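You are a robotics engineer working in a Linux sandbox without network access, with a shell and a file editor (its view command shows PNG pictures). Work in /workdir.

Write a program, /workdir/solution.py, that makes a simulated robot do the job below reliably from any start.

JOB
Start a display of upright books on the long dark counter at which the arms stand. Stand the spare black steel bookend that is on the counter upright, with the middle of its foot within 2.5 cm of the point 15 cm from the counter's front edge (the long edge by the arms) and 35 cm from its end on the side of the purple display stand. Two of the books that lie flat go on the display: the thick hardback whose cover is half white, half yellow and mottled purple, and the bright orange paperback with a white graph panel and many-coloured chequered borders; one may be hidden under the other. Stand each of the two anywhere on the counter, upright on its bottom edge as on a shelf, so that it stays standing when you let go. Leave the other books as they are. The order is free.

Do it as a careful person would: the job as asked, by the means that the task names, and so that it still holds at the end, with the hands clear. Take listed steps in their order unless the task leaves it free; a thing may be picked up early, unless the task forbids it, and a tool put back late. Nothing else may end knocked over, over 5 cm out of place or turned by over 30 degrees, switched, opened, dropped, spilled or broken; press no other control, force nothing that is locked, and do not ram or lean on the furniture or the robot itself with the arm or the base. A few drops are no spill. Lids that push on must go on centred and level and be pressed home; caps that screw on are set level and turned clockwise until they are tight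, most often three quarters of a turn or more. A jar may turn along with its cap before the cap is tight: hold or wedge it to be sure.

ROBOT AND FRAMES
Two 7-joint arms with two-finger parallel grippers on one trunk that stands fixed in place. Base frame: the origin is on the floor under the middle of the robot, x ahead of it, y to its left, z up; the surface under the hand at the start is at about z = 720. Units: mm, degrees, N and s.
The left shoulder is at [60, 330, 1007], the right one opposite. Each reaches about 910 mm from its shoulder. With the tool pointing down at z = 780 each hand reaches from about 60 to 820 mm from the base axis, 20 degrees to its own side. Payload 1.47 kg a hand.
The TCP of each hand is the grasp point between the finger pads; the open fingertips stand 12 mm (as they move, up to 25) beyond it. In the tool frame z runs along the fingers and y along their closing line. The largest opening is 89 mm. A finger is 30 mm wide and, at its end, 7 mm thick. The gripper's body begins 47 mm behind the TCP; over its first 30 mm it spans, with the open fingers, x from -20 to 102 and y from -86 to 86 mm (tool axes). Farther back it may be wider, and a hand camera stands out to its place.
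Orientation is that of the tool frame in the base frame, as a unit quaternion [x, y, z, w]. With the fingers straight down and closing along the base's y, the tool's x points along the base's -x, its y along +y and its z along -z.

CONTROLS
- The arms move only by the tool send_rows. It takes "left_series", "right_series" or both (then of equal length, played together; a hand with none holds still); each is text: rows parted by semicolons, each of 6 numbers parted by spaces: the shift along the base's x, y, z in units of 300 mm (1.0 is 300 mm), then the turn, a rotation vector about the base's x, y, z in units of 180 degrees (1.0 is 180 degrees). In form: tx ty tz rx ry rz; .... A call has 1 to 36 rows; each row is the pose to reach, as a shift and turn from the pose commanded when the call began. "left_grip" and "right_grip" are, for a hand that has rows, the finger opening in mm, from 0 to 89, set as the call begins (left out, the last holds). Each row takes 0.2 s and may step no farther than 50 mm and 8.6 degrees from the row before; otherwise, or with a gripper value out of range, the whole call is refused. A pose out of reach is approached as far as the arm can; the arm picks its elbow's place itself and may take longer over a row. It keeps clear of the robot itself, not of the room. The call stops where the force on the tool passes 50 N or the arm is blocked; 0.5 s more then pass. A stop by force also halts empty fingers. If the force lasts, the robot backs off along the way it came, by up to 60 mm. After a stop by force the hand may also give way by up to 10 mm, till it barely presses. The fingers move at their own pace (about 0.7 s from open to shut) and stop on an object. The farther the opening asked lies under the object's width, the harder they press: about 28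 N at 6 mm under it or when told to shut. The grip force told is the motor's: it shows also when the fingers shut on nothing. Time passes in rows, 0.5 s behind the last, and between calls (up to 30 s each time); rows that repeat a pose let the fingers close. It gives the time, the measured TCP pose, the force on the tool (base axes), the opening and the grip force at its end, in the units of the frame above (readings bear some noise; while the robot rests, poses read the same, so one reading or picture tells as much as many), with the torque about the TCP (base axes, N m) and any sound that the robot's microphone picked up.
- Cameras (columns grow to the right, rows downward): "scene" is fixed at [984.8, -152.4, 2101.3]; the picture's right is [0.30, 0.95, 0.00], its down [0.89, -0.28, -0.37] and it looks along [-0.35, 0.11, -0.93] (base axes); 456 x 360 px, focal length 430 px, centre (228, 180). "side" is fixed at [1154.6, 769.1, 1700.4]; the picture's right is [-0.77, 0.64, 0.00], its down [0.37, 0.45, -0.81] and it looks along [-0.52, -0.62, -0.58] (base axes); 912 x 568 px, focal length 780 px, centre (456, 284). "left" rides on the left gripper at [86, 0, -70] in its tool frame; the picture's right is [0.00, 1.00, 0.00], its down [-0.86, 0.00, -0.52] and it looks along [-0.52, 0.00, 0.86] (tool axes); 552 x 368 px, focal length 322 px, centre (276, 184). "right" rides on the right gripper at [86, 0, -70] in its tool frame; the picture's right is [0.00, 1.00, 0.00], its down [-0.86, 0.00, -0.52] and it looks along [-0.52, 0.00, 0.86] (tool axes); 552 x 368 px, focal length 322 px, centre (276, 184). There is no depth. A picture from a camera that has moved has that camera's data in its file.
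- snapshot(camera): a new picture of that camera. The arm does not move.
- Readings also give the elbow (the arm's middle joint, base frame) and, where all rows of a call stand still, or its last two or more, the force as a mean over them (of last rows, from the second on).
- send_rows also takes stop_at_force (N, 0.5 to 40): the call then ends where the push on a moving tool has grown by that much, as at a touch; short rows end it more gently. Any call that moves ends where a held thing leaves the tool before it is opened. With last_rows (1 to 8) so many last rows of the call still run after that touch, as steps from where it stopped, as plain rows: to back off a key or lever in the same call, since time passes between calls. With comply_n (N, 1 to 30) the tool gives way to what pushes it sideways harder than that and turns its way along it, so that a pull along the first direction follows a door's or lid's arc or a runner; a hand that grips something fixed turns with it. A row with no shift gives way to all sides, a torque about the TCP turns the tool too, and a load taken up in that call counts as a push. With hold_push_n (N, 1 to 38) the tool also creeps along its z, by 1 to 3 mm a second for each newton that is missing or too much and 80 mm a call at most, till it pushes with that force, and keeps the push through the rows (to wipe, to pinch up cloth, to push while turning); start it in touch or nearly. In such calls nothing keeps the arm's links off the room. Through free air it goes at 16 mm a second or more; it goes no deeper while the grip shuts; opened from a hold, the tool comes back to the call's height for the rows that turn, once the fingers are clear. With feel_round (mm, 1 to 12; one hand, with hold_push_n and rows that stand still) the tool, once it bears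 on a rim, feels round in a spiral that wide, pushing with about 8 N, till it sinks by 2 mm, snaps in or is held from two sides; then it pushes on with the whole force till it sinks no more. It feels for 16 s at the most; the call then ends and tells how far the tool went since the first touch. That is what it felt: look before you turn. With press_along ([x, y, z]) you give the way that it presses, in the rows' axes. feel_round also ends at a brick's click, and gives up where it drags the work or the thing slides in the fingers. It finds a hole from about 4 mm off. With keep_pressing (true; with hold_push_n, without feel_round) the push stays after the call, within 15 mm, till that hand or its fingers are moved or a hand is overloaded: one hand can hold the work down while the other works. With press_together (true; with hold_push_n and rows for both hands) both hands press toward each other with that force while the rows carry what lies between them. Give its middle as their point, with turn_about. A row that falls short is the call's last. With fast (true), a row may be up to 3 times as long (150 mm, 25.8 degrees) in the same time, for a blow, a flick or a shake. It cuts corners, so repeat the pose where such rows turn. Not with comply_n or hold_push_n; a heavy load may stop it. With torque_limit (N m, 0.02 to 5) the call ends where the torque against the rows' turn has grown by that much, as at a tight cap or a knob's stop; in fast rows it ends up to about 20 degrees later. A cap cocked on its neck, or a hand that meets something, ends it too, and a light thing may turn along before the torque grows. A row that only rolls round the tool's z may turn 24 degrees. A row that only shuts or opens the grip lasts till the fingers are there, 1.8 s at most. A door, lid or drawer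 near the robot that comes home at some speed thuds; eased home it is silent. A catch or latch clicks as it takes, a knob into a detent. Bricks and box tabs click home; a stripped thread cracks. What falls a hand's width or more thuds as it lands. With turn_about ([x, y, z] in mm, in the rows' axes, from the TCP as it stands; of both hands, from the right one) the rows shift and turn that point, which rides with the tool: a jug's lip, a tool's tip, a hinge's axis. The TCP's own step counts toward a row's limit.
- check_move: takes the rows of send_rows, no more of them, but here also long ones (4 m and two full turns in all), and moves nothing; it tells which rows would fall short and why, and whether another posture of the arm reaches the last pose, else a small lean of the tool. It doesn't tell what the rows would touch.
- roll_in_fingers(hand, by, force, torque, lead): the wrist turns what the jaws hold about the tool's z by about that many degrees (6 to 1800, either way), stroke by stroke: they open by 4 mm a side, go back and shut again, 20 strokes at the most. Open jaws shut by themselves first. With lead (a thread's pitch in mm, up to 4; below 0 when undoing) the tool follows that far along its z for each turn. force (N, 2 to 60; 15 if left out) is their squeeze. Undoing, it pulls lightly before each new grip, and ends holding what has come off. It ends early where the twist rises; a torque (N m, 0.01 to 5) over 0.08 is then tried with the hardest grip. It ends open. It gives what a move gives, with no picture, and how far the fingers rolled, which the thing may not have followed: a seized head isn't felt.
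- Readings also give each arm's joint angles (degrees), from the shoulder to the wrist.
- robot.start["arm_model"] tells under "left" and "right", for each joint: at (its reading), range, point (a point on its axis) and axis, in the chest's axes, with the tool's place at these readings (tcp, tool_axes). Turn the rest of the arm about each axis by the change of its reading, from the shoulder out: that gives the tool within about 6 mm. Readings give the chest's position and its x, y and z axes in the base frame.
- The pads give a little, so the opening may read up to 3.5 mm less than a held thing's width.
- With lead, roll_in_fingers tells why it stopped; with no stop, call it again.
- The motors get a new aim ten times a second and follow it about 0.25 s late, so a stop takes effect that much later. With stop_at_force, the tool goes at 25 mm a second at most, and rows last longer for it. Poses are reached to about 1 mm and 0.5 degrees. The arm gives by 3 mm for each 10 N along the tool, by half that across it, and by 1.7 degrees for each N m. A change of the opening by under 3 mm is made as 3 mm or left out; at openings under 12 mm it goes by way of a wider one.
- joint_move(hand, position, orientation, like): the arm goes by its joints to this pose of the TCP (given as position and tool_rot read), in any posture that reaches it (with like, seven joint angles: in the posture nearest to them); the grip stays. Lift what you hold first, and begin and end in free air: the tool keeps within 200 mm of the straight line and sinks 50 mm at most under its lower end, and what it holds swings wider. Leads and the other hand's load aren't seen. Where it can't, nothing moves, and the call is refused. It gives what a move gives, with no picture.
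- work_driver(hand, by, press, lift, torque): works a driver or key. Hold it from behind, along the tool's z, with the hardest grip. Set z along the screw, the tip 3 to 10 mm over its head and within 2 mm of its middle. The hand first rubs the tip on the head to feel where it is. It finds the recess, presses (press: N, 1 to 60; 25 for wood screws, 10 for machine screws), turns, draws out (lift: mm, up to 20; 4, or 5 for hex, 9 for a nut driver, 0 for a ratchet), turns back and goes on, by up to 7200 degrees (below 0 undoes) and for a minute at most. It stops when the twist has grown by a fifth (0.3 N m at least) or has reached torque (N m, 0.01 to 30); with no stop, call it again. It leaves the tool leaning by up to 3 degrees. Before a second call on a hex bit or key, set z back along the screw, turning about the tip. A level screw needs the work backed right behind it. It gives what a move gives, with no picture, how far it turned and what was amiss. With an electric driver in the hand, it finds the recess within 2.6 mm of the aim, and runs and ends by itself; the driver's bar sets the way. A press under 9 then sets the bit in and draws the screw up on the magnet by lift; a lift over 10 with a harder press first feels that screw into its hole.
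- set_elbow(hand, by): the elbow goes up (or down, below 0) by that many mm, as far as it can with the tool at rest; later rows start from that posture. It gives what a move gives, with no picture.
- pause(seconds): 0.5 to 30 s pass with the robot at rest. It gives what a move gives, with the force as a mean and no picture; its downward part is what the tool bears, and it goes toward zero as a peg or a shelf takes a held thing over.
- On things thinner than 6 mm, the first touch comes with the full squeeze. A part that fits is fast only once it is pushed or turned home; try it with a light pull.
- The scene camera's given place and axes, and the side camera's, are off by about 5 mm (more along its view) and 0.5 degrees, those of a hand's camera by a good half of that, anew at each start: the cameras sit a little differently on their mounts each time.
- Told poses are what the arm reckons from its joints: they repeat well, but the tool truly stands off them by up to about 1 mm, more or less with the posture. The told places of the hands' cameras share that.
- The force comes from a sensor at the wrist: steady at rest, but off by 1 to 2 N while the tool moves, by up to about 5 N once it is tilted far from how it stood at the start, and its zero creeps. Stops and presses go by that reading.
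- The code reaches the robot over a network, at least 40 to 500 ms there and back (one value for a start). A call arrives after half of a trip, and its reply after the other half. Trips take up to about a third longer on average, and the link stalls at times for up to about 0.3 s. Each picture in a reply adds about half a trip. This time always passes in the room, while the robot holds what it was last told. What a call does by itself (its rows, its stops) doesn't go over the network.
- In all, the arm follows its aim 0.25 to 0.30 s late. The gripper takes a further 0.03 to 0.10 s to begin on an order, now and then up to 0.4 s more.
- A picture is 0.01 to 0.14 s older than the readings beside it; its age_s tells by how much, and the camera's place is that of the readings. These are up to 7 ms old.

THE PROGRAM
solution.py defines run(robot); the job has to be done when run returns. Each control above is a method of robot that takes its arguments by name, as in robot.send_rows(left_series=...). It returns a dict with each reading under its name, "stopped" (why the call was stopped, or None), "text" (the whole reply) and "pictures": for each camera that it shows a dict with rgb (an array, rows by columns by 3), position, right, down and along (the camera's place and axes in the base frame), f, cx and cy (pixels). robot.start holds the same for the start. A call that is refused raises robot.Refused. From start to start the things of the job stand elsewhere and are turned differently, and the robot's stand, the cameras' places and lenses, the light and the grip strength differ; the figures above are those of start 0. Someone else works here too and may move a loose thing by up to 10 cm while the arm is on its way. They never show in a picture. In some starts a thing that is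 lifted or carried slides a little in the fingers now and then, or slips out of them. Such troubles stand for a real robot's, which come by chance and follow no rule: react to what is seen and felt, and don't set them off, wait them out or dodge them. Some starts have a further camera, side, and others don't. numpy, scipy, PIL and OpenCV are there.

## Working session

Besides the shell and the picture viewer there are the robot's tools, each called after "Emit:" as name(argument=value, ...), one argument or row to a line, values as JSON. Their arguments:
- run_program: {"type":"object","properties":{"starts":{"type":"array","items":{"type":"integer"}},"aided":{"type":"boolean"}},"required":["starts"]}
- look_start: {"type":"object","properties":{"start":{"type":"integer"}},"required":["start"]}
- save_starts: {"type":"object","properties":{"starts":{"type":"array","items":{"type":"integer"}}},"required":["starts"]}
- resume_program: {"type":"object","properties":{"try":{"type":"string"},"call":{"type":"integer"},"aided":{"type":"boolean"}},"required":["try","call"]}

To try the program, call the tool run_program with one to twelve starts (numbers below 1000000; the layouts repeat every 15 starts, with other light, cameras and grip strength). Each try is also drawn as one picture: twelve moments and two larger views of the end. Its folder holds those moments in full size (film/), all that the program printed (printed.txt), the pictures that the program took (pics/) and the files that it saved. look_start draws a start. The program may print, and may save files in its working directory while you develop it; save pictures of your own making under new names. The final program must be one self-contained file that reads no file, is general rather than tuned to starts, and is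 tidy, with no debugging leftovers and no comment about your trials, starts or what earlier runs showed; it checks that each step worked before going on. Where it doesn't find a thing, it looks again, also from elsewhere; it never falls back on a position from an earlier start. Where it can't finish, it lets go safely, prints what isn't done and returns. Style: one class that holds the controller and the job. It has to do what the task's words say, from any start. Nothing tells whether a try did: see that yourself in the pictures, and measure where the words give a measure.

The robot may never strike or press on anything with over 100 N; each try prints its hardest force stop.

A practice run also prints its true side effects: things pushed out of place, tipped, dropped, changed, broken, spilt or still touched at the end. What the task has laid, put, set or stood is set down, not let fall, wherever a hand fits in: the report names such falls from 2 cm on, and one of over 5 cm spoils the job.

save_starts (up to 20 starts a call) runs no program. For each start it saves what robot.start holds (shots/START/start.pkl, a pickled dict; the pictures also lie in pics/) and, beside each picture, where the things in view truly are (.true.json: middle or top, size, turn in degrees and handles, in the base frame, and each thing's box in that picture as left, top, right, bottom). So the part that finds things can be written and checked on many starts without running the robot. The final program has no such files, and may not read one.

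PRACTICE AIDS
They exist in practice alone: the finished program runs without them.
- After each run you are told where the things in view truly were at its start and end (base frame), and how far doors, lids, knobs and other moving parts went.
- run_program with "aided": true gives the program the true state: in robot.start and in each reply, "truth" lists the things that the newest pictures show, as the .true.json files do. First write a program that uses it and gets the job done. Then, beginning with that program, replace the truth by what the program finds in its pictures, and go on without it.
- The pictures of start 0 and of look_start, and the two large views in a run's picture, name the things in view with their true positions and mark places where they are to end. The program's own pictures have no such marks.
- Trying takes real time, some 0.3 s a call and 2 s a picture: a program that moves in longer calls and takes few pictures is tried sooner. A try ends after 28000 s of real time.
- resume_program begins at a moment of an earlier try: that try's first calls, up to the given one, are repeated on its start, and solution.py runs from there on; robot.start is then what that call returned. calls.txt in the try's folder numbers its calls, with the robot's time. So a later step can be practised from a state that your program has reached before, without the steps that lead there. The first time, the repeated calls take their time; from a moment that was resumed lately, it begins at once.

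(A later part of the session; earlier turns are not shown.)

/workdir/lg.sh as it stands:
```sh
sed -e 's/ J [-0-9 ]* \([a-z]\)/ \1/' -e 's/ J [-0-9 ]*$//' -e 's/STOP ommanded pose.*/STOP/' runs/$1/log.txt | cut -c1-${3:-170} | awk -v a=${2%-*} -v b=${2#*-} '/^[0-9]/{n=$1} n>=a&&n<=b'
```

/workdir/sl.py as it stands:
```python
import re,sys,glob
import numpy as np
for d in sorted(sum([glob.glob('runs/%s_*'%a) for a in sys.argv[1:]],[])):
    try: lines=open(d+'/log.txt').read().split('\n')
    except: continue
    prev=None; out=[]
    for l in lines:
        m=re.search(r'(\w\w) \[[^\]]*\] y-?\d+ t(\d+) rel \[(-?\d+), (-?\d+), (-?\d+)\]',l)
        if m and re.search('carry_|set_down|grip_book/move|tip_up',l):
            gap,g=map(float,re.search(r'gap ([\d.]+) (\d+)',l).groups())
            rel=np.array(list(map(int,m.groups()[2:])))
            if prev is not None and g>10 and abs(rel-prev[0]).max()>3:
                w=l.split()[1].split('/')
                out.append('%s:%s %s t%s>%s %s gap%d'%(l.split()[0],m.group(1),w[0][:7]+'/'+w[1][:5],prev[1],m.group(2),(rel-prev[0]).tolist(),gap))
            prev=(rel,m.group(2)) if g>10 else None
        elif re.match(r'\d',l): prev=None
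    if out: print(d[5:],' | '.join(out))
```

Emit:
run_program(
  starts=[113,114,115,116,117,118,119,120,121,122,123,124],
  aided=true,
)

```text
start 113: the program ran to its end; ended at 299 s after 163 calls; force stops 0; side effects: none; picture: runs/012_start113/film.png
truly, at the start (base frame, mm): spare bookend middle [415.0, 29.0, 817.0], turned 77.0 degrees; table top top [547.0, -50.0, 720.0], turned -90.0 degrees; writing handbook hardback middle [679.0, -175.0, 821.0], turned 90.0 degrees; highland journeys paperback middle [720.0, -170.0, 790.0], turned 90.0 degrees; back half of the writing handbook hardback middle [679.0, -175.0, 840.0], turned to -0.0 degrees (shut 0.0, open 178.0); back half of the highland journeys paperback middle [720.0, -170.0, 805.0], turned to -0.0 degrees (shut 0.0, open 178.0); sponge middle [480.0, -520.0, 736.0]; slip pad middle [498.0, 350.0, 724.0], turned 2.0 degrees; barcode scanner trigger middle [491.0, -625.0, 845.0], turned to -0.0 degrees (shut 0.0, open 12.0); barcode scanner middle [525.0, -625.0, 816.0], turned -90.0 degrees; back half of the business basics paperback middle [767.0, -165.0, 776.0], turned to -0.0 degrees (shut 0.0, open 178.0); back half of the world letters paperback middle [768.0, 71.0, 761.0], turned to -0.0 degrees (shut 0.0, open 178.0); back half of the hundred years paperback middle [749.0, -163.0, 753.0], turned to -0.0 degrees (shut 0.0, open 178.0); world letters paperback middle [768.0, 71.0, 754.0], turned -48.0 degrees; business basics paperback middle [768.0, -166.0, 765.0], turned -80.0 degrees; hundred years paperback middle [749.0, -163.0, 740.0], turned -120.0 degrees
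truly, at the end (base frame, mm): spare bookend middle [344.0, 226.0, 817.0], turned 89.0 degrees; table top top [547.0, -50.0, 720.0], turned -90.0 degrees; writing handbook hardback middle [344.0, 85.0, 826.0], turned 0.0 degrees; highland journeys paperback middle [340.0, -47.0, 828.0], turned -1.0 degrees; barcode scanner trigger middle [491.0, -625.0, 845.0], turned to -0.0 degrees (shut 0.0, open 12.0); barcode scanner middle [525.0, -625.0, 816.0], turned -90.0 degrees; sponge middle [480.0, -520.0, 736.0]
truly, parts that move: back half of the writing handbook hardback turns from 0 (shut) to 178 (open) degrees: -0 at the start, -0 to -0 on the way, 0 at the end; back half of the highland journeys paperback turns from 0 (shut) to 178 (open) degrees: -0 at the start, -0 to -0 on the way, -0 at the end; barcode scanner trigger turns from 0 (shut) to 12 (open) degrees: -0 at the start, -0 to -0 on the way, -0 at the end; back half of the business basics paperback turns from 0 (shut) to 178 (open) degrees: -0 at the start, -0 to -0 on the way, -0 at the end; back half of the world letters paperback turns from 0 (shut) to 178 (open) degrees: -0 at the start, -0 to -0 on the way, -0 at the end; back half of the hundred years paperback turns from 0 (shut) to 178 (open) degrees: -0 at the start, -0 to -0 on the way, -0 at the end; ink pad lid turns from 0 (shut) to 178 (open) degrees: 178 at the start, 178 to 178 on the way, 178 at the end; front half of the old prose paperback turns from 0 (shut) to 178 (open) degrees: -0 at the start, -0 to -0 on the way, -0 at the end
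The display stands.

start 114: the program ran to its end; ended at 275 s after 165 calls; force stops 0; side effects: none; picture: runs/012_start114/film.png
truly, at the start (base frame, mm): spare bookend middle [290.0, -18.0, 817.0], turned -50.0 degrees; table top top [547.0, -100.0, 720.0], turned -90.0 degrees; writing handbook hardback middle [679.0, -225.0, 821.0], turned 90.0 degrees; highland journeys paperback middle [720.0, -220.0, 790.0], turned 90.0 degrees; back half of the writing handbook hardback middle [679.0, -225.0, 840.0], turned to -0.0 degrees (shut 0.0, open 178.0); slip pad middle [498.0, 300.0, 724.0], turned 2.0 degrees; back half of the highland journeys paperback middle [720.0, -220.0, 805.0], turned to -0.0 degrees (shut 0.0, open 178.0); back half of the world letters paperback middle [768.0, 21.0, 761.0], turned to -0.0 degrees (shut 0.0, open 178.0); world letters paperback middle [768.0, 21.0, 754.0], turned -48.0 degrees; front half of the old prose paperback middle [792.0, 42.0, 746.0], turned to -0.0 degrees (shut 0.0, open 178.0); front half of the home almanac paperback middle [782.0, 58.0, 730.0], turned to -0.0 degrees (shut 0.0, open 178.0); old prose paperback middle [792.0, 42.0, 738.0], turned -43.0 degrees; home almanac paperback middle [782.0, 58.0, 723.0], turned -54.0 degrees
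truly, at the end (base frame, mm): spare bookend middle [338.0, 172.0, 817.0], turned -90.0 degrees; table top top [547.0, -100.0, 720.0], turned -90.0 degrees; writing handbook hardback middle [348.0, 32.0, 826.0], turned 0.0 degrees; highland journeys paperback middle [340.0, -100.0, 828.0], turned 0.0 degrees; barcode scanner trigger middle [491.0, -675.0, 845.0], turned to -0.0 degrees (shut 0.0, open 12.0); barcode scanner middle [525.0, -675.0, 816.0], turned -90.0 degrees; sponge middle [480.0, -570.0, 736.0]
truly, parts that move: back half of the writing handbook hardback turns from 0 (shut) to 178 (open) degrees: -0 at the start, -0 to -0 on the way, -0 at the end; back half of the highland journeys paperback turns from 0 (shut) to 178 (open) degrees: -0 at the start, -0 to -0 on the way, -0 at the end; back half of the world letters paperback turns from 0 (shut) to 178 (open) degrees: -0 at the start, -0 to -0 on the way, -0 at the end; front half of the old prose paperback turns from 0 (shut) to 178 (open) degrees: -0 at the start, -0 to -0 on the way, -0 at the end; front half of the home almanac paperback turns from 0 (shut) to 178 (open) degrees: -0 at the start, -0 to -0 on the way, -0 at the end; ink pad lid turns from 0 (shut) to 178 (open) degrees: 178 at the start, 178 to 178 on the way, 178 at the end; barcode scanner trigger turns from 0 (shut) to 12 (open) degrees: -0 at the start, -0 to -0 on the way, -0 at the end; back half of the hundred years paperback turns from 0 (shut) to 178 (open) degrees: -0 at the start, -0 to -0 on the way, -0 at the end
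The display stands.

start 115: the program ran to its end; ended at 335 s after 168 calls; force stops 0; side effects: none; picture: runs/012_start115/film.png
truly, at the start (base frame, mm): spare bookend middle [340.0, -84.0, 817.0], turned 177.0 degrees; table top top [597.0, 0.0, 720.0], turned -90.0 degrees; writing handbook hardback middle [729.0, -125.0, 821.0], turned 90.0 degrees; highland journeys paperback middle [770.0, -120.0, 790.0], turned 90.0 degrees; back half of the writing handbook hardback middle [729.0, -125.0, 840.0], turned to -0.0 degrees (shut 0.0, open 178.0); sponge middle [530.0, -470.0, 736.0]; barcode scanner trigger middle [541.0, -575.0, 845.0], turned to -0.0 degrees (shut 0.0, open 12.0); barcode scanner middle [575.0, -575.0, 816.0], turned -90.0 degrees; back half of the highland journeys paperback middle [770.0, -120.0, 805.0], turned to -0.0 degrees (shut 0.0, open 178.0); slip pad middle [548.0, 400.0, 724.0], turned 2.0 degrees; back half of the hundred years paperback middle [799.0, -113.0, 753.0], turned to -0.0 degrees (shut 0.0, open 178.0); back half of the business basics paperback middle [817.0, -115.0, 776.0], turned to -0.0 degrees (shut 0.0, open 178.0); hundred years paperback middle [799.0, -113.0, 740.0], turned -120.0 degrees; business basics paperback middle [818.0, -116.0, 765.0], turned -80.0 degrees
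truly, at the end (base frame, mm): spare bookend middle [395.0, 274.0, 817.0], turned -90.0 degrees; table top top [597.0, 0.0, 720.0], turned -90.0 degrees; writing handbook hardback middle [402.0, 134.0, 826.0], turned 0.0 degrees; highland journeys paperback middle [395.0, 3.0, 828.0], turned 0.0 degrees; barcode scanner trigger middle [541.0, -575.0, 845.0], turned to -0.0 degrees (shut 0.0, open 12.0); barcode scanner middle [575.0, -575.0, 816.0], turned -90.0 degrees
truly, parts that move: back half of the writing handbook hardback turns from 0 (shut) to 178 (open) degrees: -0 at the start, -0 to -0 on the way, 0 at the end; barcode scanner trigger turns from 0 (shut) to 12 (open) degrees: -0 at the start, -0 to -0 on the way, -0 at the end; back half of the highland journeys paperback turns from 0 (shut) to 178 (open) degrees: -0 at the start, -0 to -0 on the way, -0 at the end; back half of the hundred years paperback turns from 0 (shut) to 178 (open) degrees: -0 at the start, -0 to -0 on the way, -0 at the end; back half of the business basics paperback turns from 0 (shut) to 178 (open) degrees: -0 at the start, -0 to -0 on the way, -0 at the end; ink pad lid turns from 0 (shut) to 178 (open) degrees: 178 at the start, 178 to 178 on the way, 178 at the end; front half of the school diaries paperback turns from 0 (shut) to 178 (open) degrees: -0 at the start, -0 to -0 on the way, -0 at the end; back half of the world letters paperback turns from 0 (shut) to 178 (open) degrees: -0 at the start, -0 to -0 on the way, -0 at the end
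The display stands.

start 116: the program ran to its end; ended at 297 s after 150 calls; force stops 0; side effects: none; picture: runs/012_start116/film.png
truly, at the start (base frame, mm): spare bookend middle [382.0, 271.0, 817.0], turned -71.0 degrees; table top top [597.0, -50.0, 720.0], turned -90.0 degrees; writing handbook hardback middle [729.0, -175.0, 821.0], turned 90.0 degrees; highland journeys paperback middle [770.0, -170.0, 790.0], turned 90.0 degrees; back half of the writing handbook hardback middle [729.0, -175.0, 840.0], turned to -0.0 degrees (shut 0.0, open 178.0); slip pad middle [548.0, 350.0, 724.0], turned 2.0 degrees; back half of the highland journeys paperback middle [770.0, -170.0, 805.0], turned to -0.0 degrees (shut 0.0, open 178.0); ink pad middle [534.0, 490.0, 727.0], turned -90.0 degrees
truly, at the end (base frame, mm): spare bookend middle [388.0, 220.0, 817.0], turned -89.0 degrees; table top top [597.0, -50.0, 720.0], turned -90.0 degrees; writing handbook hardback middle [391.0, 81.0, 826.0], turned 0.0 degrees; highland journeys paperback middle [390.0, -51.0, 828.0], turned 0.0 degrees; barcode scanner trigger middle [541.0, -625.0, 845.0], turned to -0.0 degrees (shut 0.0, open 12.0); barcode scanner middle [575.0, -625.0, 816.0], turned -90.0 degrees
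truly, parts that move: back half of the writing handbook hardback turns from 0 (shut) to 178 (open) degrees: -0 at the start, -0 to -0 on the way, 0 at the end; back half of the highland journeys paperback turns from 0 (shut) to 178 (open) degrees: -0 at the start, -0 to -0 on the way, -0 at the end; barcode scanner trigger turns from 0 (shut) to 12 (open) degrees: -0 at the start, -0 to -0 on the way, -0 at the end; ink pad lid turns from 0 (shut) to 178 (open) degrees: 178 at the start, 178 to 178 on the way, 178 at the end; back half of the business basics paperback turns from 0 (shut) to 178 (open) degrees: -0 at the start, -0 to -0 on the way, -0 at the end; back half of the hundred years paperback turns from 0 (shut) to 178 (open) degrees: -0 at the start, -0 to -0 on the way, -0 at the end; front half of the school diaries paperback turns from 0 (shut) to 178 (open) degrees: -0 at the start, -0 to -0 on the way, -0 at the end; back half of the world letters paperback turns from 0 (shut) to 178 (open) degrees: -0 at the start, -0 to -0 on the way, -0 at the end
The display stands.

start 117: the program ran to its end; ended at 145 s after 70 calls; force stops 0; side effects: none; picture: runs/012_start117/film.png
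truly, at the start (base frame, mm): spare bookend middle [374.0, 334.0, 817.0], turned -98.0 degrees; table top top [647.0, 0.0, 720.0], turned -90.0 degrees; writing handbook hardback middle [779.0, -125.0, 821.0], turned 90.0 degrees; highland journeys paperback middle [820.0, -120.0, 790.0], turned 90.0 degrees; slip pad middle [598.0, 400.0, 724.0], turned 2.0 degrees; back half of the writing handbook hardback middle [779.0, -125.0, 840.0], turned to -0.0 degrees (shut 0.0, open 178.0); ink pad middle [584.0, 540.0, 727.0], turned -90.0 degrees; back half of the highland journeys paperback middle [820.0, -120.0, 805.0], turned to -0.0 degrees (shut 0.0, open 178.0); ink pad lid middle [658.0, 540.0, 723.0], turned to 178.0 degrees (shut 0.0, open 178.0)
truly, at the end (base frame, mm): spare bookend middle [447.0, 278.0, 817.0], turned -90.0 degrees; table top top [647.0, 0.0, 720.0], turned -90.0 degrees; writing handbook hardback middle [596.0, -145.0, 729.0], turned 78.0 degrees; highland journeys paperback middle [820.0, -120.0, 790.0], turned 90.0 degrees; back half of the writing handbook hardback middle [596.0, -145.0, 748.0], turned to -0.0 degrees (shut 0.0, open 178.0)
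truly, parts that move: back half of the writing handbook hardback turns from 0 (shut) to 178 (open) degrees: -0 at the start, -0 to -0 on the way, -0 at the end; back half of the highland journeys paperback turns from 0 (shut) to 178 (open) degrees: -0 at the start, -0 to -0 on the way, -0 at the end; ink pad lid turns from 0 (shut) to 178 (open) degrees: 178 at the start, 178 to 178 on the way, 178 at the end; barcode scanner trigger turns from 0 (shut) to 12 (open) degrees: -0 at the start, -0 to -0 on the way, -0 at the end; back half of the business basics paperback turns from 0 (shut) to 178 (open) degrees: -0 at the start, -0 to -0 on the way, -0 at the end; back half of the hundred years paperback turns from 0 (shut) to 178 (open) degrees: -0 at the start, -0 to -0 on the way, -0 at the end; front half of the school diaries paperback turns from 0 (shut) to 178 (open) degrees: -0 at the start, -0 to -0 on the way, -0 at the end; back half of the world letters paperback turns from 0 (shut) to 178 (open) degrees: -0 at the start, -0 to -0 on the way, -0 at the end
Stopped: the hardback could not be carried on
Not done: hardback, paperback

start 118: the program ran to its end; ended at 205 s after 105 calls; force stops 0; side effects: none; picture: runs/012_start118/film.png
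truly, at the start (base frame, mm): spare bookend middle [288.0, 288.0, 817.0], turned 58.0 degrees; table top top [547.0, -50.0, 720.0], turned -90.0 degrees; writing handbook hardback middle [679.0, -175.0, 821.0], turned 90.0 degrees; highland journeys paperback middle [720.0, -170.0, 790.0], turned 90.0 degrees; slip pad middle [498.0, 350.0, 724.0], turned 2.0 degrees; back half of the writing handbook hardback middle [679.0, -175.0, 840.0], turned to -0.0 degrees (shut 0.0, open 178.0); ink pad middle [484.0, 490.0, 727.0], turned -90.0 degrees; ink pad lid middle [558.0, 490.0, 723.0], turned to 178.0 degrees (shut 0.0, open 178.0); back half of the highland journeys paperback middle [720.0, -170.0, 805.0], turned to -0.0 degrees (shut 0.0, open 178.0); rubber stamp middle [630.0, 510.0, 759.0], turned -80.0 degrees; back half of the world letters paperback middle [768.0, 71.0, 761.0], turned to -0.0 degrees (shut 0.0, open 178.0); world letters paperback middle [768.0, 71.0, 754.0], turned -48.0 degrees; back half of the business basics paperback middle [767.0, -165.0, 776.0], turned to -0.0 degrees (shut 0.0, open 178.0); back half of the hundred years paperback middle [749.0, -163.0, 753.0], turned to -0.0 degrees (shut 0.0, open 178.0); front half of the home almanac paperback middle [782.0, 108.0, 730.0], turned to -0.0 degrees (shut 0.0, open 178.0); business basics paperback middle [768.0, -166.0, 765.0], turned -80.0 degrees
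truly, at the end (base frame, mm): spare bookend middle [342.0, 225.0, 817.0], turned 90.0 degrees; table top top [547.0, -50.0, 720.0], turned -90.0 degrees; writing handbook hardback middle [340.0, 83.0, 826.0], turned 0.0 degrees; highland journeys paperback middle [720.0, -170.0, 790.0], turned 90.0 degrees; back half of the highland journeys paperback middle [720.0, -170.0, 805.0], turned to -0.0 degrees (shut 0.0, open 178.0); back half of the business basics paperback middle [767.0, -165.0, 777.0], turned to -0.0 degrees (shut 0.0, open 178.0); business basics paperback middle [768.0, -166.0, 765.0], turned -80.0 degrees; back half of the hundred years paperback middle [749.0, -163.0, 753.0], turned to -0.0 degrees (shut 0.0, open 178.0); hundred years paperback middle [749.0, -163.0, 740.0], turned -120.0 degrees; front half of the school diaries paperback middle [771.0, -118.0, 730.0], turned to -0.0 degrees (shut 0.0, open 178.0); school diaries paperback middle [771.0, -118.0, 723.0], turned -65.0 degrees; back half of the world letters paperback middle [768.0, 71.0, 761.0], turned to -0.0 degrees (shut 0.0, open 178.0); world letters paperback middle [768.0, 71.0, 754.0], turned -48.0 degrees; back half of the writing handbook hardback middle [340.0, 64.0, 826.0], turned to -0.0 degrees (shut 0.0, open 178.0)
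truly, parts that move: back half of the writing handbook hardback turns from 0 (shut) to 178 (open) degrees: -0 at the start, -0 to -0 on the way, -0 at the end; ink pad lid turns from 0 (shut) to 178 (open) degrees: 178 at the start, 178 to 178 on the way, 178 at the end; back half of the highland journeys paperback turns from 0 (shut) to 178 (open) degrees: -0 at the start, -0 to -0 on the way, -0 at the end; back half of the world letters paperback turns from 0 (shut) to 178 (open) degrees: -0 at the start, -0 to -0 on the way, -0 at the end; back half of the business basics paperback turns from 0 (shut) to 178 (open) degrees: -0 at the start, -0 to -0 on the way, -0 at the end; back half of the hundred years paperback turns from 0 (shut) to 178 (open) degrees: -0 at the start, -0 to -0 on the way, -0 at the end; front half of the home almanac paperback turns from 0 (shut) to 178 (open) degrees: -0 at the start, -0 to -0 on the way, -0 at the end; barcode scanner trigger turns from 0 (shut) to 12 (open) degrees: -0 at the start, -0 to -0 on the way, -0 at the end
Stopped: it found no way there; nothing moved
Not done: paperback

start 119: the program ran to its end; ended at 296 s after 170 calls; force stops 0; side effects: none; picture: runs/012_start119/film.png
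truly, at the start (base frame, mm): spare bookend middle [381.0, -235.0, 817.0], turned 141.0 degrees; table top top [597.0, -100.0, 720.0], turned -90.0 degrees; writing handbook hardback middle [729.0, -225.0, 821.0], turned 90.0 degrees; highland journeys paperback middle [770.0, -220.0, 790.0], turned 90.0 degrees; back half of the writing handbook hardback middle [729.0, -225.0, 840.0], turned to -0.0 degrees (shut 0.0, open 178.0); slip pad middle [548.0, 300.0, 724.0], turned 2.0 degrees
truly, at the end (base frame, mm): spare bookend middle [392.0, 176.0, 817.0], turned 90.0 degrees; table top top [597.0, -100.0, 720.0], turned -90.0 degrees; writing handbook hardback middle [398.0, 36.0, 826.0], turned 0.0 degrees; highland journeys paperback middle [388.0, -96.0, 828.0], turned 0.0 degrees; barcode scanner trigger middle [541.0, -675.0, 845.0], turned to -0.0 degrees (shut 0.0, open 12.0); barcode scanner middle [575.0, -675.0, 816.0], turned -90.0 degrees
truly, parts that move: back half of the writing handbook hardback turns from 0 (shut) to 178 (open) degrees: -0 at the start, -0 to -0 on the way, -0 at the end; barcode scanner trigger turns from 0 (shut) to 12 (open) degrees: -0 at the start, -0 to -0 on the way, -0 at the end; back half of the highland journeys paperback turns from 0 (shut) to 178 (open) degrees: -0 at the start, -0 to -0 on the way, -0 at the end; back half of the hundred years paperback turns from 0 (shut) to 178 (open) degrees: -0 at the start, -0 to -0 on the way, -0 at the end; back half of the business basics paperback turns from 0 (shut) to 178 (open) degrees: -0 at the start, -0 to -0 on the way, -0 at the end; back half of the world letters paperback turns from 0 (shut) to 178 (open) degrees: -0 at the start, -0 to -0 on the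 way, -0 at the end; ink pad lid turns from 0 (shut) to 178 (open) degrees: 178 at the start, 178 to 178 on the way, 178 at the end; front half of the school diaries paperback turns from 0 (shut) to 178 (open) degrees: -0 at the start, -0 to -0 on the way, -0 at the end
The display stands.

start 120: the program ran to its end; ended at 285 s after 151 calls; force stops 0; side effects: none; picture: runs/012_start120/film.png
truly, at the start (base frame, mm): spare bookend middle [450.0, 169.0, 817.0], turned -90.0 degrees; table top top [597.0, -50.0, 720.0], turned -90.0 degrees; writing handbook hardback middle [729.0, -175.0, 821.0], turned 90.0 degrees; highland journeys paperback middle [770.0, -170.0, 790.0], turned 90.0 degrees; slip pad middle [548.0, 350.0, 724.0], turned 2.0 degrees; back half of the writing handbook hardback middle [729.0, -175.0, 840.0], turned to -0.0 degrees (shut 0.0, open 178.0); ink pad middle [534.0, 490.0, 727.0], turned -90.0 degrees; ink pad lid middle [608.0, 490.0, 723.0], turned to 178.0 degrees (shut 0.0, open 178.0); back half of the highland journeys paperback middle [770.0, -170.0, 805.0], turned to -0.0 degrees (shut 0.0, open 178.0); back half of the world letters paperback middle [818.0, 71.0, 761.0], turned to -0.0 degrees (shut 0.0, open 178.0); world letters paperback middle [818.0, 71.0, 754.0], turned -48.0 degrees; rubber stamp middle [680.0, 510.0, 759.0], turned -80.0 degrees; front half of the home almanac paperback middle [832.0, 108.0, 730.0], turned to -0.0 degrees (shut 0.0, open 178.0); front half of the old prose paperback middle [842.0, 92.0, 746.0], turned to -0.0 degrees (shut 0.0, open 178.0); home almanac paperback middle [832.0, 108.0, 723.0], turned -54.0 degrees; sponge middle [530.0, -520.0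, 736.0]
truly, at the end (base frame, mm): spare bookend middle [397.0, 226.0, 817.0], turned -90.0 degrees; table top top [597.0, -50.0, 720.0], turned -90.0 degrees; writing handbook hardback middle [395.0, 90.0, 826.0], turned 0.0 degrees; highland journeys paperback middle [395.0, -46.0, 828.0], turned 0.0 degrees; barcode scanner trigger middle [541.0, -625.0, 845.0], turned to -0.0 degrees (shut 0.0, open 12.0); barcode scanner middle [575.0, -625.0, 816.0], turned -90.0 degrees
truly, parts that move: back half of the writing handbook hardback turns from 0 (shut) to 178 (open) degrees: -0 at the start, -0 to -0 on the way, -0 at the end; ink pad lid turns from 0 (shut) to 178 (open) degrees: 178 at the start, 178 to 178 on the way, 178 at the end; back half of the highland journeys paperback turns from 0 (shut) to 178 (open) degrees: -0 at the start, -0 to -0 on the way, -0 at the end; back half of the world letters paperback turns from 0 (shut) to 178 (open) degrees: -0 at the start, -0 to -0 on the way, -0 at the end; front half of the home almanac paperback turns from 0 (shut) to 178 (open) degrees: -0 at the start, -0 to -0 on the way, -0 at the end; front half of the old prose paperback turns from 0 (shut) to 178 (open) degrees: -0 at the start, -0 to -0 on the way, -0 at the end; barcode scanner trigger turns from 0 (shut) to 12 (open) degrees: -0 at the start, -0 to -0 on the way, -0 at the end; back half of the business basics paperback turns from 0 (shut) to 178 (open) degrees: -0 at the start, -0 to -0 on the way, -0 at the end
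The display stands.

start 121: the program ran to its end; ended at 274 s after 151 calls; force stops 0; side effects: none; picture: runs/012_start121/film.png
truly, at the start (base frame, mm): spare bookend middle [410.0, 100.0, 817.0], turned 61.0 degrees; table top top [597.0, -100.0, 720.0], turned -90.0 degrees; writing handbook hardback middle [729.0, -225.0, 821.0], turned 90.0 degrees; highland journeys paperback middle [770.0, -220.0, 790.0], turned 90.0 degrees; slip pad middle [548.0, 300.0, 724.0], turned 2.0 degrees; back half of the writing handbook hardback middle [729.0, -225.0, 840.0], turned to -0.0 degrees (shut 0.0, open 178.0); ink pad middle [534.0, 440.0, 727.0], turned -90.0 degrees; back half of the highland journeys paperback middle [770.0, -220.0, 805.0], turned to -0.0 degrees (shut 0.0, open 178.0); ink pad lid middle [608.0, 440.0, 723.0], turned to 178.0 degrees (shut 0.0, open 178.0)
truly, at the end (base frame, mm): spare bookend middle [397.0, 176.0, 817.0], turned 90.0 degrees; table top top [597.0, -100.0, 720.0], turned -90.0 degrees; writing handbook hardback middle [396.0, 38.0, 826.0], turned 0.0 degrees; highland journeys paperback middle [394.0, -97.0, 828.0], turned 0.0 degrees; barcode scanner trigger middle [541.0, -675.0, 845.0], turned to -0.0 degrees (shut 0.0, open 12.0); barcode scanner middle [575.0, -675.0, 816.0], turned -90.0 degrees
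truly, parts that move: back half of the writing handbook hardback turns from 0 (shut) to 178 (open) degrees: -0 at the start, -0 to -0 on the way, -0 at the end; back half of the highland journeys paperback turns from 0 (shut) to 178 (open) degrees: -0 at the start, -0 to -0 on the way, -0 at the end; ink pad lid turns from 0 (shut) to 178 (open) degrees: 178 at the start, 178 to 178 on the way, 178 at the end; barcode scanner trigger turns from 0 (shut) to 12 (open) degrees: -0 at the start, -0 to -0 on the way, -0 at the end; back half of the world letters paperback turns from 0 (shut) to 178 (open) degrees: -0 at the start, -0 to -0 on the way, -0 at the end; back half of the business basics paperback turns from 0 (shut) to 178 (open) degrees: -0 at the start, -0 to -0 on the way, -0 at the end; back half of the hundred years paperback turns from 0 (shut) to 178 (open) degrees: -0 at the start, -0 to -0 on the way, -0 at the end; front half of the school diaries paperback turns from 0 (shut) to 178 (open) degrees: -0 at the start, -0 to -0 on the way, -0 at the end
The display stands.

start 122: the program ran to its end; ended at 309 s after 149 calls; force stops 0; side effects: none; picture: runs/012_start122/film.png
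truly, at the start (base frame, mm): spare bookend middle [376.0, 210.0, 817.0], turned -173.0 degrees; table top top [597.0, -100.0, 720.0], turned -90.0 degrees; writing handbook hardback middle [729.0, -225.0, 821.0], turned 90.0 degrees; highland journeys paperback middle [770.0, -220.0, 790.0], turned 90.0 degrees; slip pad middle [548.0, 300.0, 724.0], turned 2.0 degrees; ink pad middle [534.0, 440.0, 727.0], turned -90.0 degrees; back half of the writing handbook hardback middle [729.0, -225.0, 840.0], turned to -0.0 degrees (shut 0.0, open 178.0); ink pad lid middle [608.0, 440.0, 723.0], turned to 178.0 degrees (shut 0.0, open 178.0); rubber stamp middle [680.0, 460.0, 759.0], turned -80.0 degrees; back half of the highland journeys paperback middle [770.0, -220.0, 805.0], turned to -0.0 degrees (shut 0.0, open 178.0)
truly, at the end (base frame, mm): spare bookend middle [399.0, 178.0, 817.0], turned -90.0 degrees; table top top [597.0, -100.0, 720.0], turned -90.0 degrees; writing handbook hardback middle [391.0, 39.0, 826.0], turned 0.0 degrees; highland journeys paperback middle [387.0, -95.0, 828.0], turned 0.0 degrees; barcode scanner trigger middle [541.0, -675.0, 845.0], turned to -0.0 degrees (shut 0.0, open 12.0); barcode scanner middle [575.0, -675.0, 816.0], turned -90.0 degrees
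truly, parts that move: back half of the writing handbook hardback turns from 0 (shut) to 178 (open) degrees: -0 at the start, -0 to -0 on the way, -0 at the end; ink pad lid turns from 0 (shut) to 178 (open) degrees: 178 at the start, 178 to 178 on the way, 178 at the end; back half of the highland journeys paperback turns from 0 (shut) to 178 (open) degrees: -0 at the start, -0 to -0 on the way, -0 at the end; barcode scanner trigger turns from 0 (shut) to 12 (open) degrees: -0 at the start, -0 to -0 on the way, -0 at the end; back half of the business basics paperback turns from 0 (shut) to 178 (open) degrees: -0 at the start, -0 to -0 on the way, -0 at the end; back half of the hundred years paperback turns from 0 (shut) to 178 (open) degrees: -0 at the start, -0 to -0 on the way, -0 at the end; front half of the school diaries paperback turns from 0 (shut) to 178 (open) degrees: -0 at the start, -0 to -0 on the way, -0 at the end; back half of the world letters paperback turns from 0 (shut) to 178 (open) degrees: -0 at the start, -0 to -0 on the way, -0 at the end
The display stands.

start 123: the program ran to its end; ended at 300 s after 166 calls; force stops 0; side effects: none; picture: runs/012_start123/film.png
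truly, at the start (base frame, mm): spare bookend middle [380.0, -102.0, 817.0], turned -34.0 degrees; table top top [597.0, -100.0, 720.0], turned -90.0 degrees; writing handbook hardback middle [729.0, -225.0, 821.0], turned 90.0 degrees; highland journeys paperback middle [770.0, -220.0, 790.0], turned 90.0 degrees; slip pad middle [548.0, 300.0, 724.0], turned 2.0 degrees; back half of the writing handbook hardback middle [729.0, -225.0, 840.0], turned to -0.0 degrees (shut 0.0, open 178.0); sponge middle [530.0, -570.0, 736.0]; barcode scanner trigger middle [541.0, -675.0, 845.0], turned to -0.0 degrees (shut 0.0, open 12.0); back half of the highland journeys paperback middle [770.0, -220.0, 805.0], turned to -0.0 degrees (shut 0.0, open 178.0); barcode scanner middle [575.0, -675.0, 816.0], turned -90.0 degrees; back half of the world letters paperback middle [818.0, 21.0, 761.0], turned to -0.0 degrees (shut 0.0, open 178.0); world letters paperback middle [818.0, 21.0, 754.0], turned -48.0 degrees
truly, at the end (base frame, mm): spare bookend middle [397.0, 178.0, 817.0], turned -90.0 degrees; table top top [597.0, -100.0, 720.0], turned -90.0 degrees; writing handbook hardback middle [396.0, 38.0, 826.0], turned 1.0 degrees; highland journeys paperback middle [415.0, -95.0, 828.0], turned 0.0 degrees; barcode scanner trigger middle [541.0, -675.0, 845.0], turned to -0.0 degrees (shut 0.0, open 12.0); barcode scanner middle [575.0, -675.0, 816.0], turned -90.0 degrees
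truly, parts that move: back half of the writing handbook hardback turns from 0 (shut) to 178 (open) degrees: -0 at the start, -0 to -0 on the way, -0 at the end; barcode scanner trigger turns from 0 (shut) to 12 (open) degrees: -0 at the start, -0 to -0 on the way, -0 at the end; back half of the highland journeys paperback turns from 0 (shut) to 178 (open) degrees: -0 at the start, -0 to -0 on the way, -0 at the end; back half of the world letters paperback turns from 0 (shut) to 178 (open) degrees: -0 at the start, -0 to -0 on the way, -0 at the end; back half of the hundred years paperback turns from 0 (shut) to 178 (open) degrees: -0 at the start, -0 to -0 on the way, -0 at the end; back half of the business basics paperback turns from 0 (shut) to 178 (open) degrees: -0 at the start, -0 to -0 on the way, -0 at the end; ink pad lid turns from 0 (shut) to 178 (open) degrees: 178 at the start, 178 to 178 on the way, 178 at the end; front half of the school diaries paperback turns from 0 (shut) to 178 (open) degrees: -0 at the start, -0 to -0 on the way, -0 at the end
The display stands.

start 124: the program ran to its end; ended at 259 s after 151 calls; force stops 0; side effects: none; picture: runs/012_start124/film.png
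truly, at the start (base frame, mm): spare bookend middle [333.0, -27.0, 817.0], turned -118.0 degrees; table top top [547.0, -50.0, 720.0], turned -90.0 degrees; writing handbook hardback middle [679.0, -175.0, 821.0], turned 90.0 degrees; highland journeys paperback middle [720.0, -170.0, 790.0], turned 90.0 degrees; back half of the writing handbook hardback middle [679.0, -175.0, 840.0], turned to -0.0 degrees (shut 0.0, open 178.0); back half of the highland journeys paperback middle [720.0, -170.0, 805.0], turned to -0.0 degrees (shut 0.0, open 178.0); barcode scanner middle [525.0, -625.0, 816.0], turned -90.0 degrees; barcode scanner trigger middle [491.0, -625.0, 845.0], turned to -0.0 degrees (shut 0.0, open 12.0); sponge middle [480.0, -520.0, 736.0]; back half of the business basics paperback middle [767.0, -165.0, 776.0], turned to -0.0 degrees (shut 0.0, open 178.0); back half of the hundred years paperback middle [749.0, -163.0, 753.0], turned to -0.0 degrees (shut 0.0, open 178.0); business basics paperback middle [768.0, -166.0, 765.0], turned -80.0 degrees; hundred years paperback middle [749.0, -163.0, 740.0], turned -120.0 degrees; slip pad middle [498.0, 350.0, 724.0], turned 2.0 degrees; front half of the school diaries paperback middle [771.0, -118.0, 730.0], turned to -0.0 degrees (shut 0.0, open 178.0); back half of the world letters paperback middle [768.0, 71.0, 761.0], turned to -0.0 degrees (shut 0.0, open 178.0)
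truly, at the end (base frame, mm): spare bookend middle [337.0, 223.0, 817.0], turned -90.0 degrees; table top top [547.0, -50.0, 720.0], turned -90.0 degrees; writing handbook hardback middle [343.0, 84.0, 826.0], turned 0.0 degrees; highland journeys paperback middle [345.0, -47.0, 828.0], turned 1.0 degrees; barcode scanner trigger middle [491.0, -625.0, 845.0], turned to -0.0 degrees (shut 0.0, open 12.0); barcode scanner middle [525.0, -625.0, 816.0], turned -90.0 degrees; sponge middle [480.0, -520.0, 736.0]
truly, parts that move: back half of the writing handbook hardback turns from 0 (shut) to 178 (open) degrees: -0 at the start, -0 to -0 on the way, -0 at the end; back half of the highland journeys paperback turns from 0 (shut) to 178 (open) degrees: -0 at the start, -0 to -0 on the way, -0 at the end; barcode scanner trigger turns from 0 (shut) to 12 (open) degrees: -0 at the start, -0 to -0 on the way, -0 at the end; back half of the business basics paperback turns from 0 (shut) to 178 (open) degrees: -0 at the start, -0 to -0 on the way, -0 at the end; back half of the hundred years paperback turns from 0 (shut) to 178 (open) degrees: -0 at the start, -0 to -0 on the way, -0 at the end; front half of the school diaries paperback turns from 0 (shut) to 178 (open) degrees: -0 at the start, -0 to -0 on the way, -0 at the end; back half of the world letters paperback turns from 0 (shut) to 178 (open) degrees: -0 at the start, -0 to -0 on the way, -0 at the end; ink pad lid turns from 0 (shut) to 178 (open) degrees: 178 at the start, 178 to 178 on the way, 178 at the end
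The display stands.
```

```bash
cd /workdir && python sl.py 012; sh lg.sh 012_start117 60-70 420; echo; grep -v "^   >" runs/012_start118/log.txt | tail -6 | cut -c1-200
```

```text
012_start113 72:wr tip_up/bring t21>91 [0, 1, 6] gap38 | 78:wr stand_b/carry t91>91 [0, 0, 6] gap38 | 79:wr carry_b/bring t91>89 [3, 1, 11] gap38 | 87:wr carry_b/bring t90>90 [1, 0, 16] gap38 | 134:hi tip_up/bring t1>21 [6, 1, 36] gap29 | 137:hi tip_up/bring t20>90 [-7, 0, -1] gap28
012_start114 82:wr tip_up/bring t0>5 [2, -4, 1] gap40 | 83:wr tip_up/bring t5>20 [10, 4, 44] gap38 | 86:wr tip_up/bring t18>90 [-10, 0, -1] gap38
012_start115 28:sp carry_b/trave t0>0 [-1, 0, -4] gap2 | 78:wr carry_b/bring t91>89 [-4, 1, 18] gap38 | 85:wr carry_b/bring t90>89 [3, 0, 16] gap38
012_start118 67:wr tip_up/bring t0>1 [4, 0, 5] gap38 | 71:wr tip_up/bring t21>90 [-3, 1, 9] gap38
012_start119 28:sp carry_b/trave t0>4 [-2, 0, 4] gap2 | 87:wr tip_up/bring t2>1 [7, 0, 5] gap38 | 152:hi carry_b/bring t91>90 [-1, 1, 10] gap28
012_start122 66:wr tip_up/bring t2>0 [1, 0, 4] gap38 | 123:hi tip_up/bring t21>91 [0, 1, 6] gap28
012_start123 28:sp place_b/carry t0>0 [-21, 0, 12] gap2 | 83:wr tip_up/bring t2>3 [-3, -4, 0] gap40 | 87:wr tip_up/bring t20>91 [0, 1, 5] gap37 | 151:hi carry_b/bring t91>89 [19, 0, 13] gap28
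60 grip_book/take_edge/fingers r 120.0 687 -123 831 F -1.7 -1.6 0.2 T 0.1 0.13 0.07 gap 38.1 21 wr [779, -125, 821] y90 t0 rel [-1, -10, 92] 
61 grip_book/take_edge/move r 122.1 662 -124 831 F 1.8 -0.7 0.2 T 0.12 0.08 -0.02 gap 38.1 21 wr [754, -126, 821] y90 t0 rel [-2, -10, 93] 
62 grip_book/take_edge/fingers r 123.9 661 -124 832 F 0.3 -0.3 0.1 T 0.01 0.02 0.02 gap 47.7 0 wr [754, -126, 821] y90 t0 rel [-2, -11, 93] 
63 reach_in/feel/move r 126.9 682 -122 830 F -0.1 -0.3 0.1 T 0.01 0.01 0.02 gap 47.7 0 wr [754, -126, 821] y90 t0 rel [-4, -10, 72] 
64 grip_book/take_edge/move r 128.7 682 -122 831 F 1.6 0.6 2.5 T 0 0.03 0.05 gap 38.1 21 wr [754, -126, 821] y90 t0 rel [-4, -10, 72] 
65 grip_book/take_edge/fingers r 130.3 681 -122 831 F 1 0.4 3 T 0 0.03 0.06 gap 38.1 21 wr [754, -126, 821] y90 t0 rel [-3, -10, 73] 
   > take_edge hardback True 
66 stand_book/grip_book/move r 133.1 681 -123 846 F -0.2 -0.5 -8.9 T 0.03 0.64 0.02 gap 38.1 22 wr [754, -127, 835] y90 t1 rel [-3, -11, 73] 
   > grip_book hardback True 
67 tip_up/bring/move r 135.9 474 -122 848 F -1.3 0.8 -1.5 T 0.01 0.12 -0.08 gap 0.0 7 wr [586, -145, 791] y81 t37 rel [1, -57, 114] STOP e held thing left the tool; the commanded pose is now the measured one
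68 let_go/fingers r 138.5 474 -122 846 F 0.3 -0.1 0.1 T 0.02 0 -0.02 gap 25.0 0 wr [596, -145, 729] y78 t0 rel [3, -118, 123] 
69 let_go/feel/move r 142.1 405 -108 845 F 0.1 -0.1 0.1 T 0.03 0.01 -0.01 gap 25.0 0 wr [596, -145, 729] y78 t0 rel [3, -118, 194] 
70 let_go/rise/move r 145.0 405 -108 1081 F 0.1 -0.4 0.1 T 0 0.01 0.04 gap 25.0 0 wr [596, -145, 729] y78 t0 rel [2, -353, 193] 

99 stand_book/measure_book/move r 198.1 717 -167 952 F 0.6 0.2 1.7 T 0.03 0.26 -0.04 gap 0.0 22 J 49 27 -37 105 -18 20 -129 hi [720, -170, 790] y90 t0 rel [101, -3, 126] 
100 travel/rise/move r 199.5 717 -166 1020 F 0.9 0.2 1.8 T 0.05 0.29 -0.04 gap 0.0 23 J 51 22 -38 100 -16 29 -134 hi [720, -170, 790] y90 t0 rel [145, -3, 179] 
101 inspect_book/travel/move r 201.7 625 -176 1036 F -0.1 -0.2 0 T 0.04 -0.01 -0.01 gap 88.8 0 J 32 20 -24 82 15 77 -163 hi [720, -170, 790] y90 t0 rel [-90, -6, 248] 
102 snap right
103 fly/rise/move r 203.4 624 -176 1079 F 0 -0.1 -0.2 T 0.03 -0.01 -0.01 gap 88.8 0 J 31 21 -24 74 15 84 -162 hi [720, -170, 790] y90 t0 rel [-90, -11, 291] 
104 grip_book/fly/fingers r 205.0 624 -176 1080 F -0.2 -0.2 0 T 0.05 -0.03 -0.02 gap 88.8 0 J 30 21 -24 74 15 84 -162 hi [720, -170, 790] y90 t0 rel [-90, -11, 292] 
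```

```bash
cd /workdir && python sl.py 009 010 011 | cut -c1-330; echo; grep -hE "tip_up/bring" runs/01[12]_*/log.txt | awk '{for(i=1;i<=NF;i++) if($i=="gap") print $(i+1), $(i+2)}' | sort | uniq -c | sort -k2n | tr '\n' ';'; cat base_exp.py | head -60
```

```text
009_start9 28:sp place_b/carry t0>0 [-11, 0, 12] gap2 | 83:wr stand_b/carry t11>21 [0, 0, 6] gap38
010_start103 72:wr stand_b/carry t31>41 [1, 1, 25] gap38 | 76:wr stand_b/carry t74>90 [0, -6, 0] gap38 | 79:wr stand_b/carry t89>89 [-1, 0, 4] gap38
010_start104 29:sp set_dow/feel t6>0 [5, 0, -6] gap2
010_start105 72:wr stand_b/carry t31>42 [0, 0, 4] gap37
010_start108 82:wr stand_b/carry t1>1 [-3, 0, 4] gap37 | 132:hi stand_b/carry t1>1 [2, 0, 4] gap28
010_start109 79:wr stand_b/carry t91>89 [-23, 1, 13] gap37
010_start111 28:sp place_b/carry t0>0 [-20, -1, 12] gap2 | 159:hi stand_b/carry t91>89 [-13, 0, 16] gap28
010_start112 122:hi stand_b/carry t42>51 [-4, 4, 31] gap30 | 123:hi stand_b/carry t51>57 [3, 10, 5] gap32 | 124:hi stand_b/carry t57>65 [-1, 6, 0] gap33 | 125:hi stand_b/carry t65>65 [0, 20, -1] gap38
011_start103 72:wr tip_up/bring t20>90 [-2, 0, 8] gap38 | 134:hi carry_b/bring t90>89 [7, 1, 15] gap28 | 141:hi carry_b/bring t90>89 [5, 1, 15] gap28
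011_start109 78:wr stand_b/carry t91>92 [-1, 0, 13] gap37 | 131:hi tip_up/bring t21>91 [-3, 0, 10] gap28
011_start112 91:wr tip_up/bring t1>5 [-1, -5, 0] gap41 | 93:wr set_dow/feel t25>20 [0, 5, 0] gap38 | 102:wr carry_b/bring t91>89 [-3, 0, 14] gap38 | 109:wr carry_b/bring t90>89 [1, 0, 16] gap38 | 116:wr carry_b/bring t90>90 [0, 0, 4] gap38 | 171:hi carry_b/bring t89>89 [11, 0, 15] gap28

      1 0.0 7;      2 28.8 23;      5 28.8 28;      1 28.9 26;      1 28.9 28;      1 29.0 27;      2 29.0 28;      1 29.1 27;      2 29.1 23;      6 29.1 28;      2 29.2 23;      2 29.2 25;      2 29.2 27;      7 29.2 28;      5 29.3 28;      1 37.8 28;      6 37.9 28;      6 38.0 23;      9 38.0 28;      1 38.1 24;      3 38.1 25;     11 38.1 28;      2 40.2 28;      1 40.5 27;      2 41.3 27;import numpy as np, pickle, cv2
from scipy.spatial.transform import Rotation as Rot
np.set_printoptions(precision=1,suppress=True,linewidth=200)
def Rz(a): return Rot.from_euler('z',a,degrees=True).as_matrix()
def Ry(a): return Rot.from_euler('y',a,degrees=True).as_matrix()
def Rx(a): return Rot.from_euler('x',a,degrees=True).as_matrix()
DOWN=np.diag([-1.,1,-1])
LOG=open('log.txt','w')
class X:
    def __init__(s,robot):
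        s.robot=robot; s.r=robot.start; s.truth={}; s.n=0; s.up(s.r)
    def up(s,r):
        if 'left_position' in r: s.r=r
        t=r.get('truth')
        if t:
            for th in (t['things'] if isinstance(t,dict) else t): s.truth[th['name']]=th
        return r
    def pose(s,h): return np.array(s.r[h+'_position']),Rot.from_quat(s.r[h+'_tool_rot']).as_matrix()
    def log(s,h,tag=''):
        r=s.r
        p,R=s.pose(h); tt=''
        t=s.truth.get(getattr(s,'cur',None))
        if t: tt='obj %s y%d t%d rel %s'%([int(x) for x in t['centre']],t['yaw'],t['tilt'],(R.T@(t['centre']-p)).round().astype(int).tolist())
        f=lambda v:' '.join('%g'%x for x in v)
        print(tag,h[0],r['time_s'],f(p.round()),'F',f(r[h+'_contact_force']),'T',f(r[h+'_wrist_torque']),'gap',r[h+'_finger_gap'],round(r[h+'_grasp_force']),tt,(r['stopped'] or '')[:90],*[v for k,v in r.items() if 'sound' in k or 'hear' in k],file=LOG,flush=True)
    def move(s,h,p=None,R=None,grip=None,v=40,w=7,tag='',**kw):
        p0,R0=s.pose(h)
        p=p0 if p is None else np.array(p,float); R=R0 if R is None else R
        rv=Rot.from_matrix(R@R0.T).as_rotvec(degrees=True); d=p-p0
        n=int(np.ceil(max(np.linalg.norm(d)/v,np.linalg.norm(rv)/w,1)))
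        k=int(np.ceil(n/36)); m=int(np.ceil(n/k))
        for j in range(k):
            rows=';'.join(' '.join('%.5f'%x for x in np.r_[d/300,rv/180]*(i+1)/m/k) for i in range(m))
            a={h+'_series':rows}
            if grip is not None: a[h+'_grip']=grip
            s.up(s.robot.send_rows(**a,**kw))
            if s.r['stopped']: break
        s.log(h,tag)
        return s.r
    def grip(s,h,g,n=5):
        s.up(s.robot.send_rows(**{h+'_series':';'.join(['0 0 0 0 0 0']*n),h+'_grip':g})); s.log(h,'grip')
    def jm(s,h,p,R,like=None):
        a=dict(hand=h,position=list(map(float,p)),orientation=Rot.from_matrix(R).as_quat().tolist())
        if like is not None: a['like']=list(map(float,like))
        s.up(s.robot.joint_move(**a)); s.log(h,'jm')
    def snap(s,c,tag=''):
        r=s.up(s.robot.snapshot(camera=c)); s.n+=1
        pickle.dump((r['pictures'][c],s.truth,{k:v for k,v in s.r.items() if k!='pictures'}),open('snap_%02d_%s%s.pkl'%(s.n,c,tag),'wb'))
        return r['pictures'][c]

CAMP=np.array([86.,0,-70]); CAMR=np.array([[0,1,0],[-0.857,0,-0.516],[-0.516,0,0.857]]).T
def lookpose(cam,target,psi):
    a=np.array(target,float)-cam; a/=np.linalg.norm(a)
    r=Rz(psi)@[0,1,0]; r-=a*(r@a); r/=np.linalg.norm(r)
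    R=np.array([r,np.cross(a,r),a]).T@CAMR.T
    R=Rot.from_matrix(R).as_matrix()
    return cam-R@CAMP,R
```

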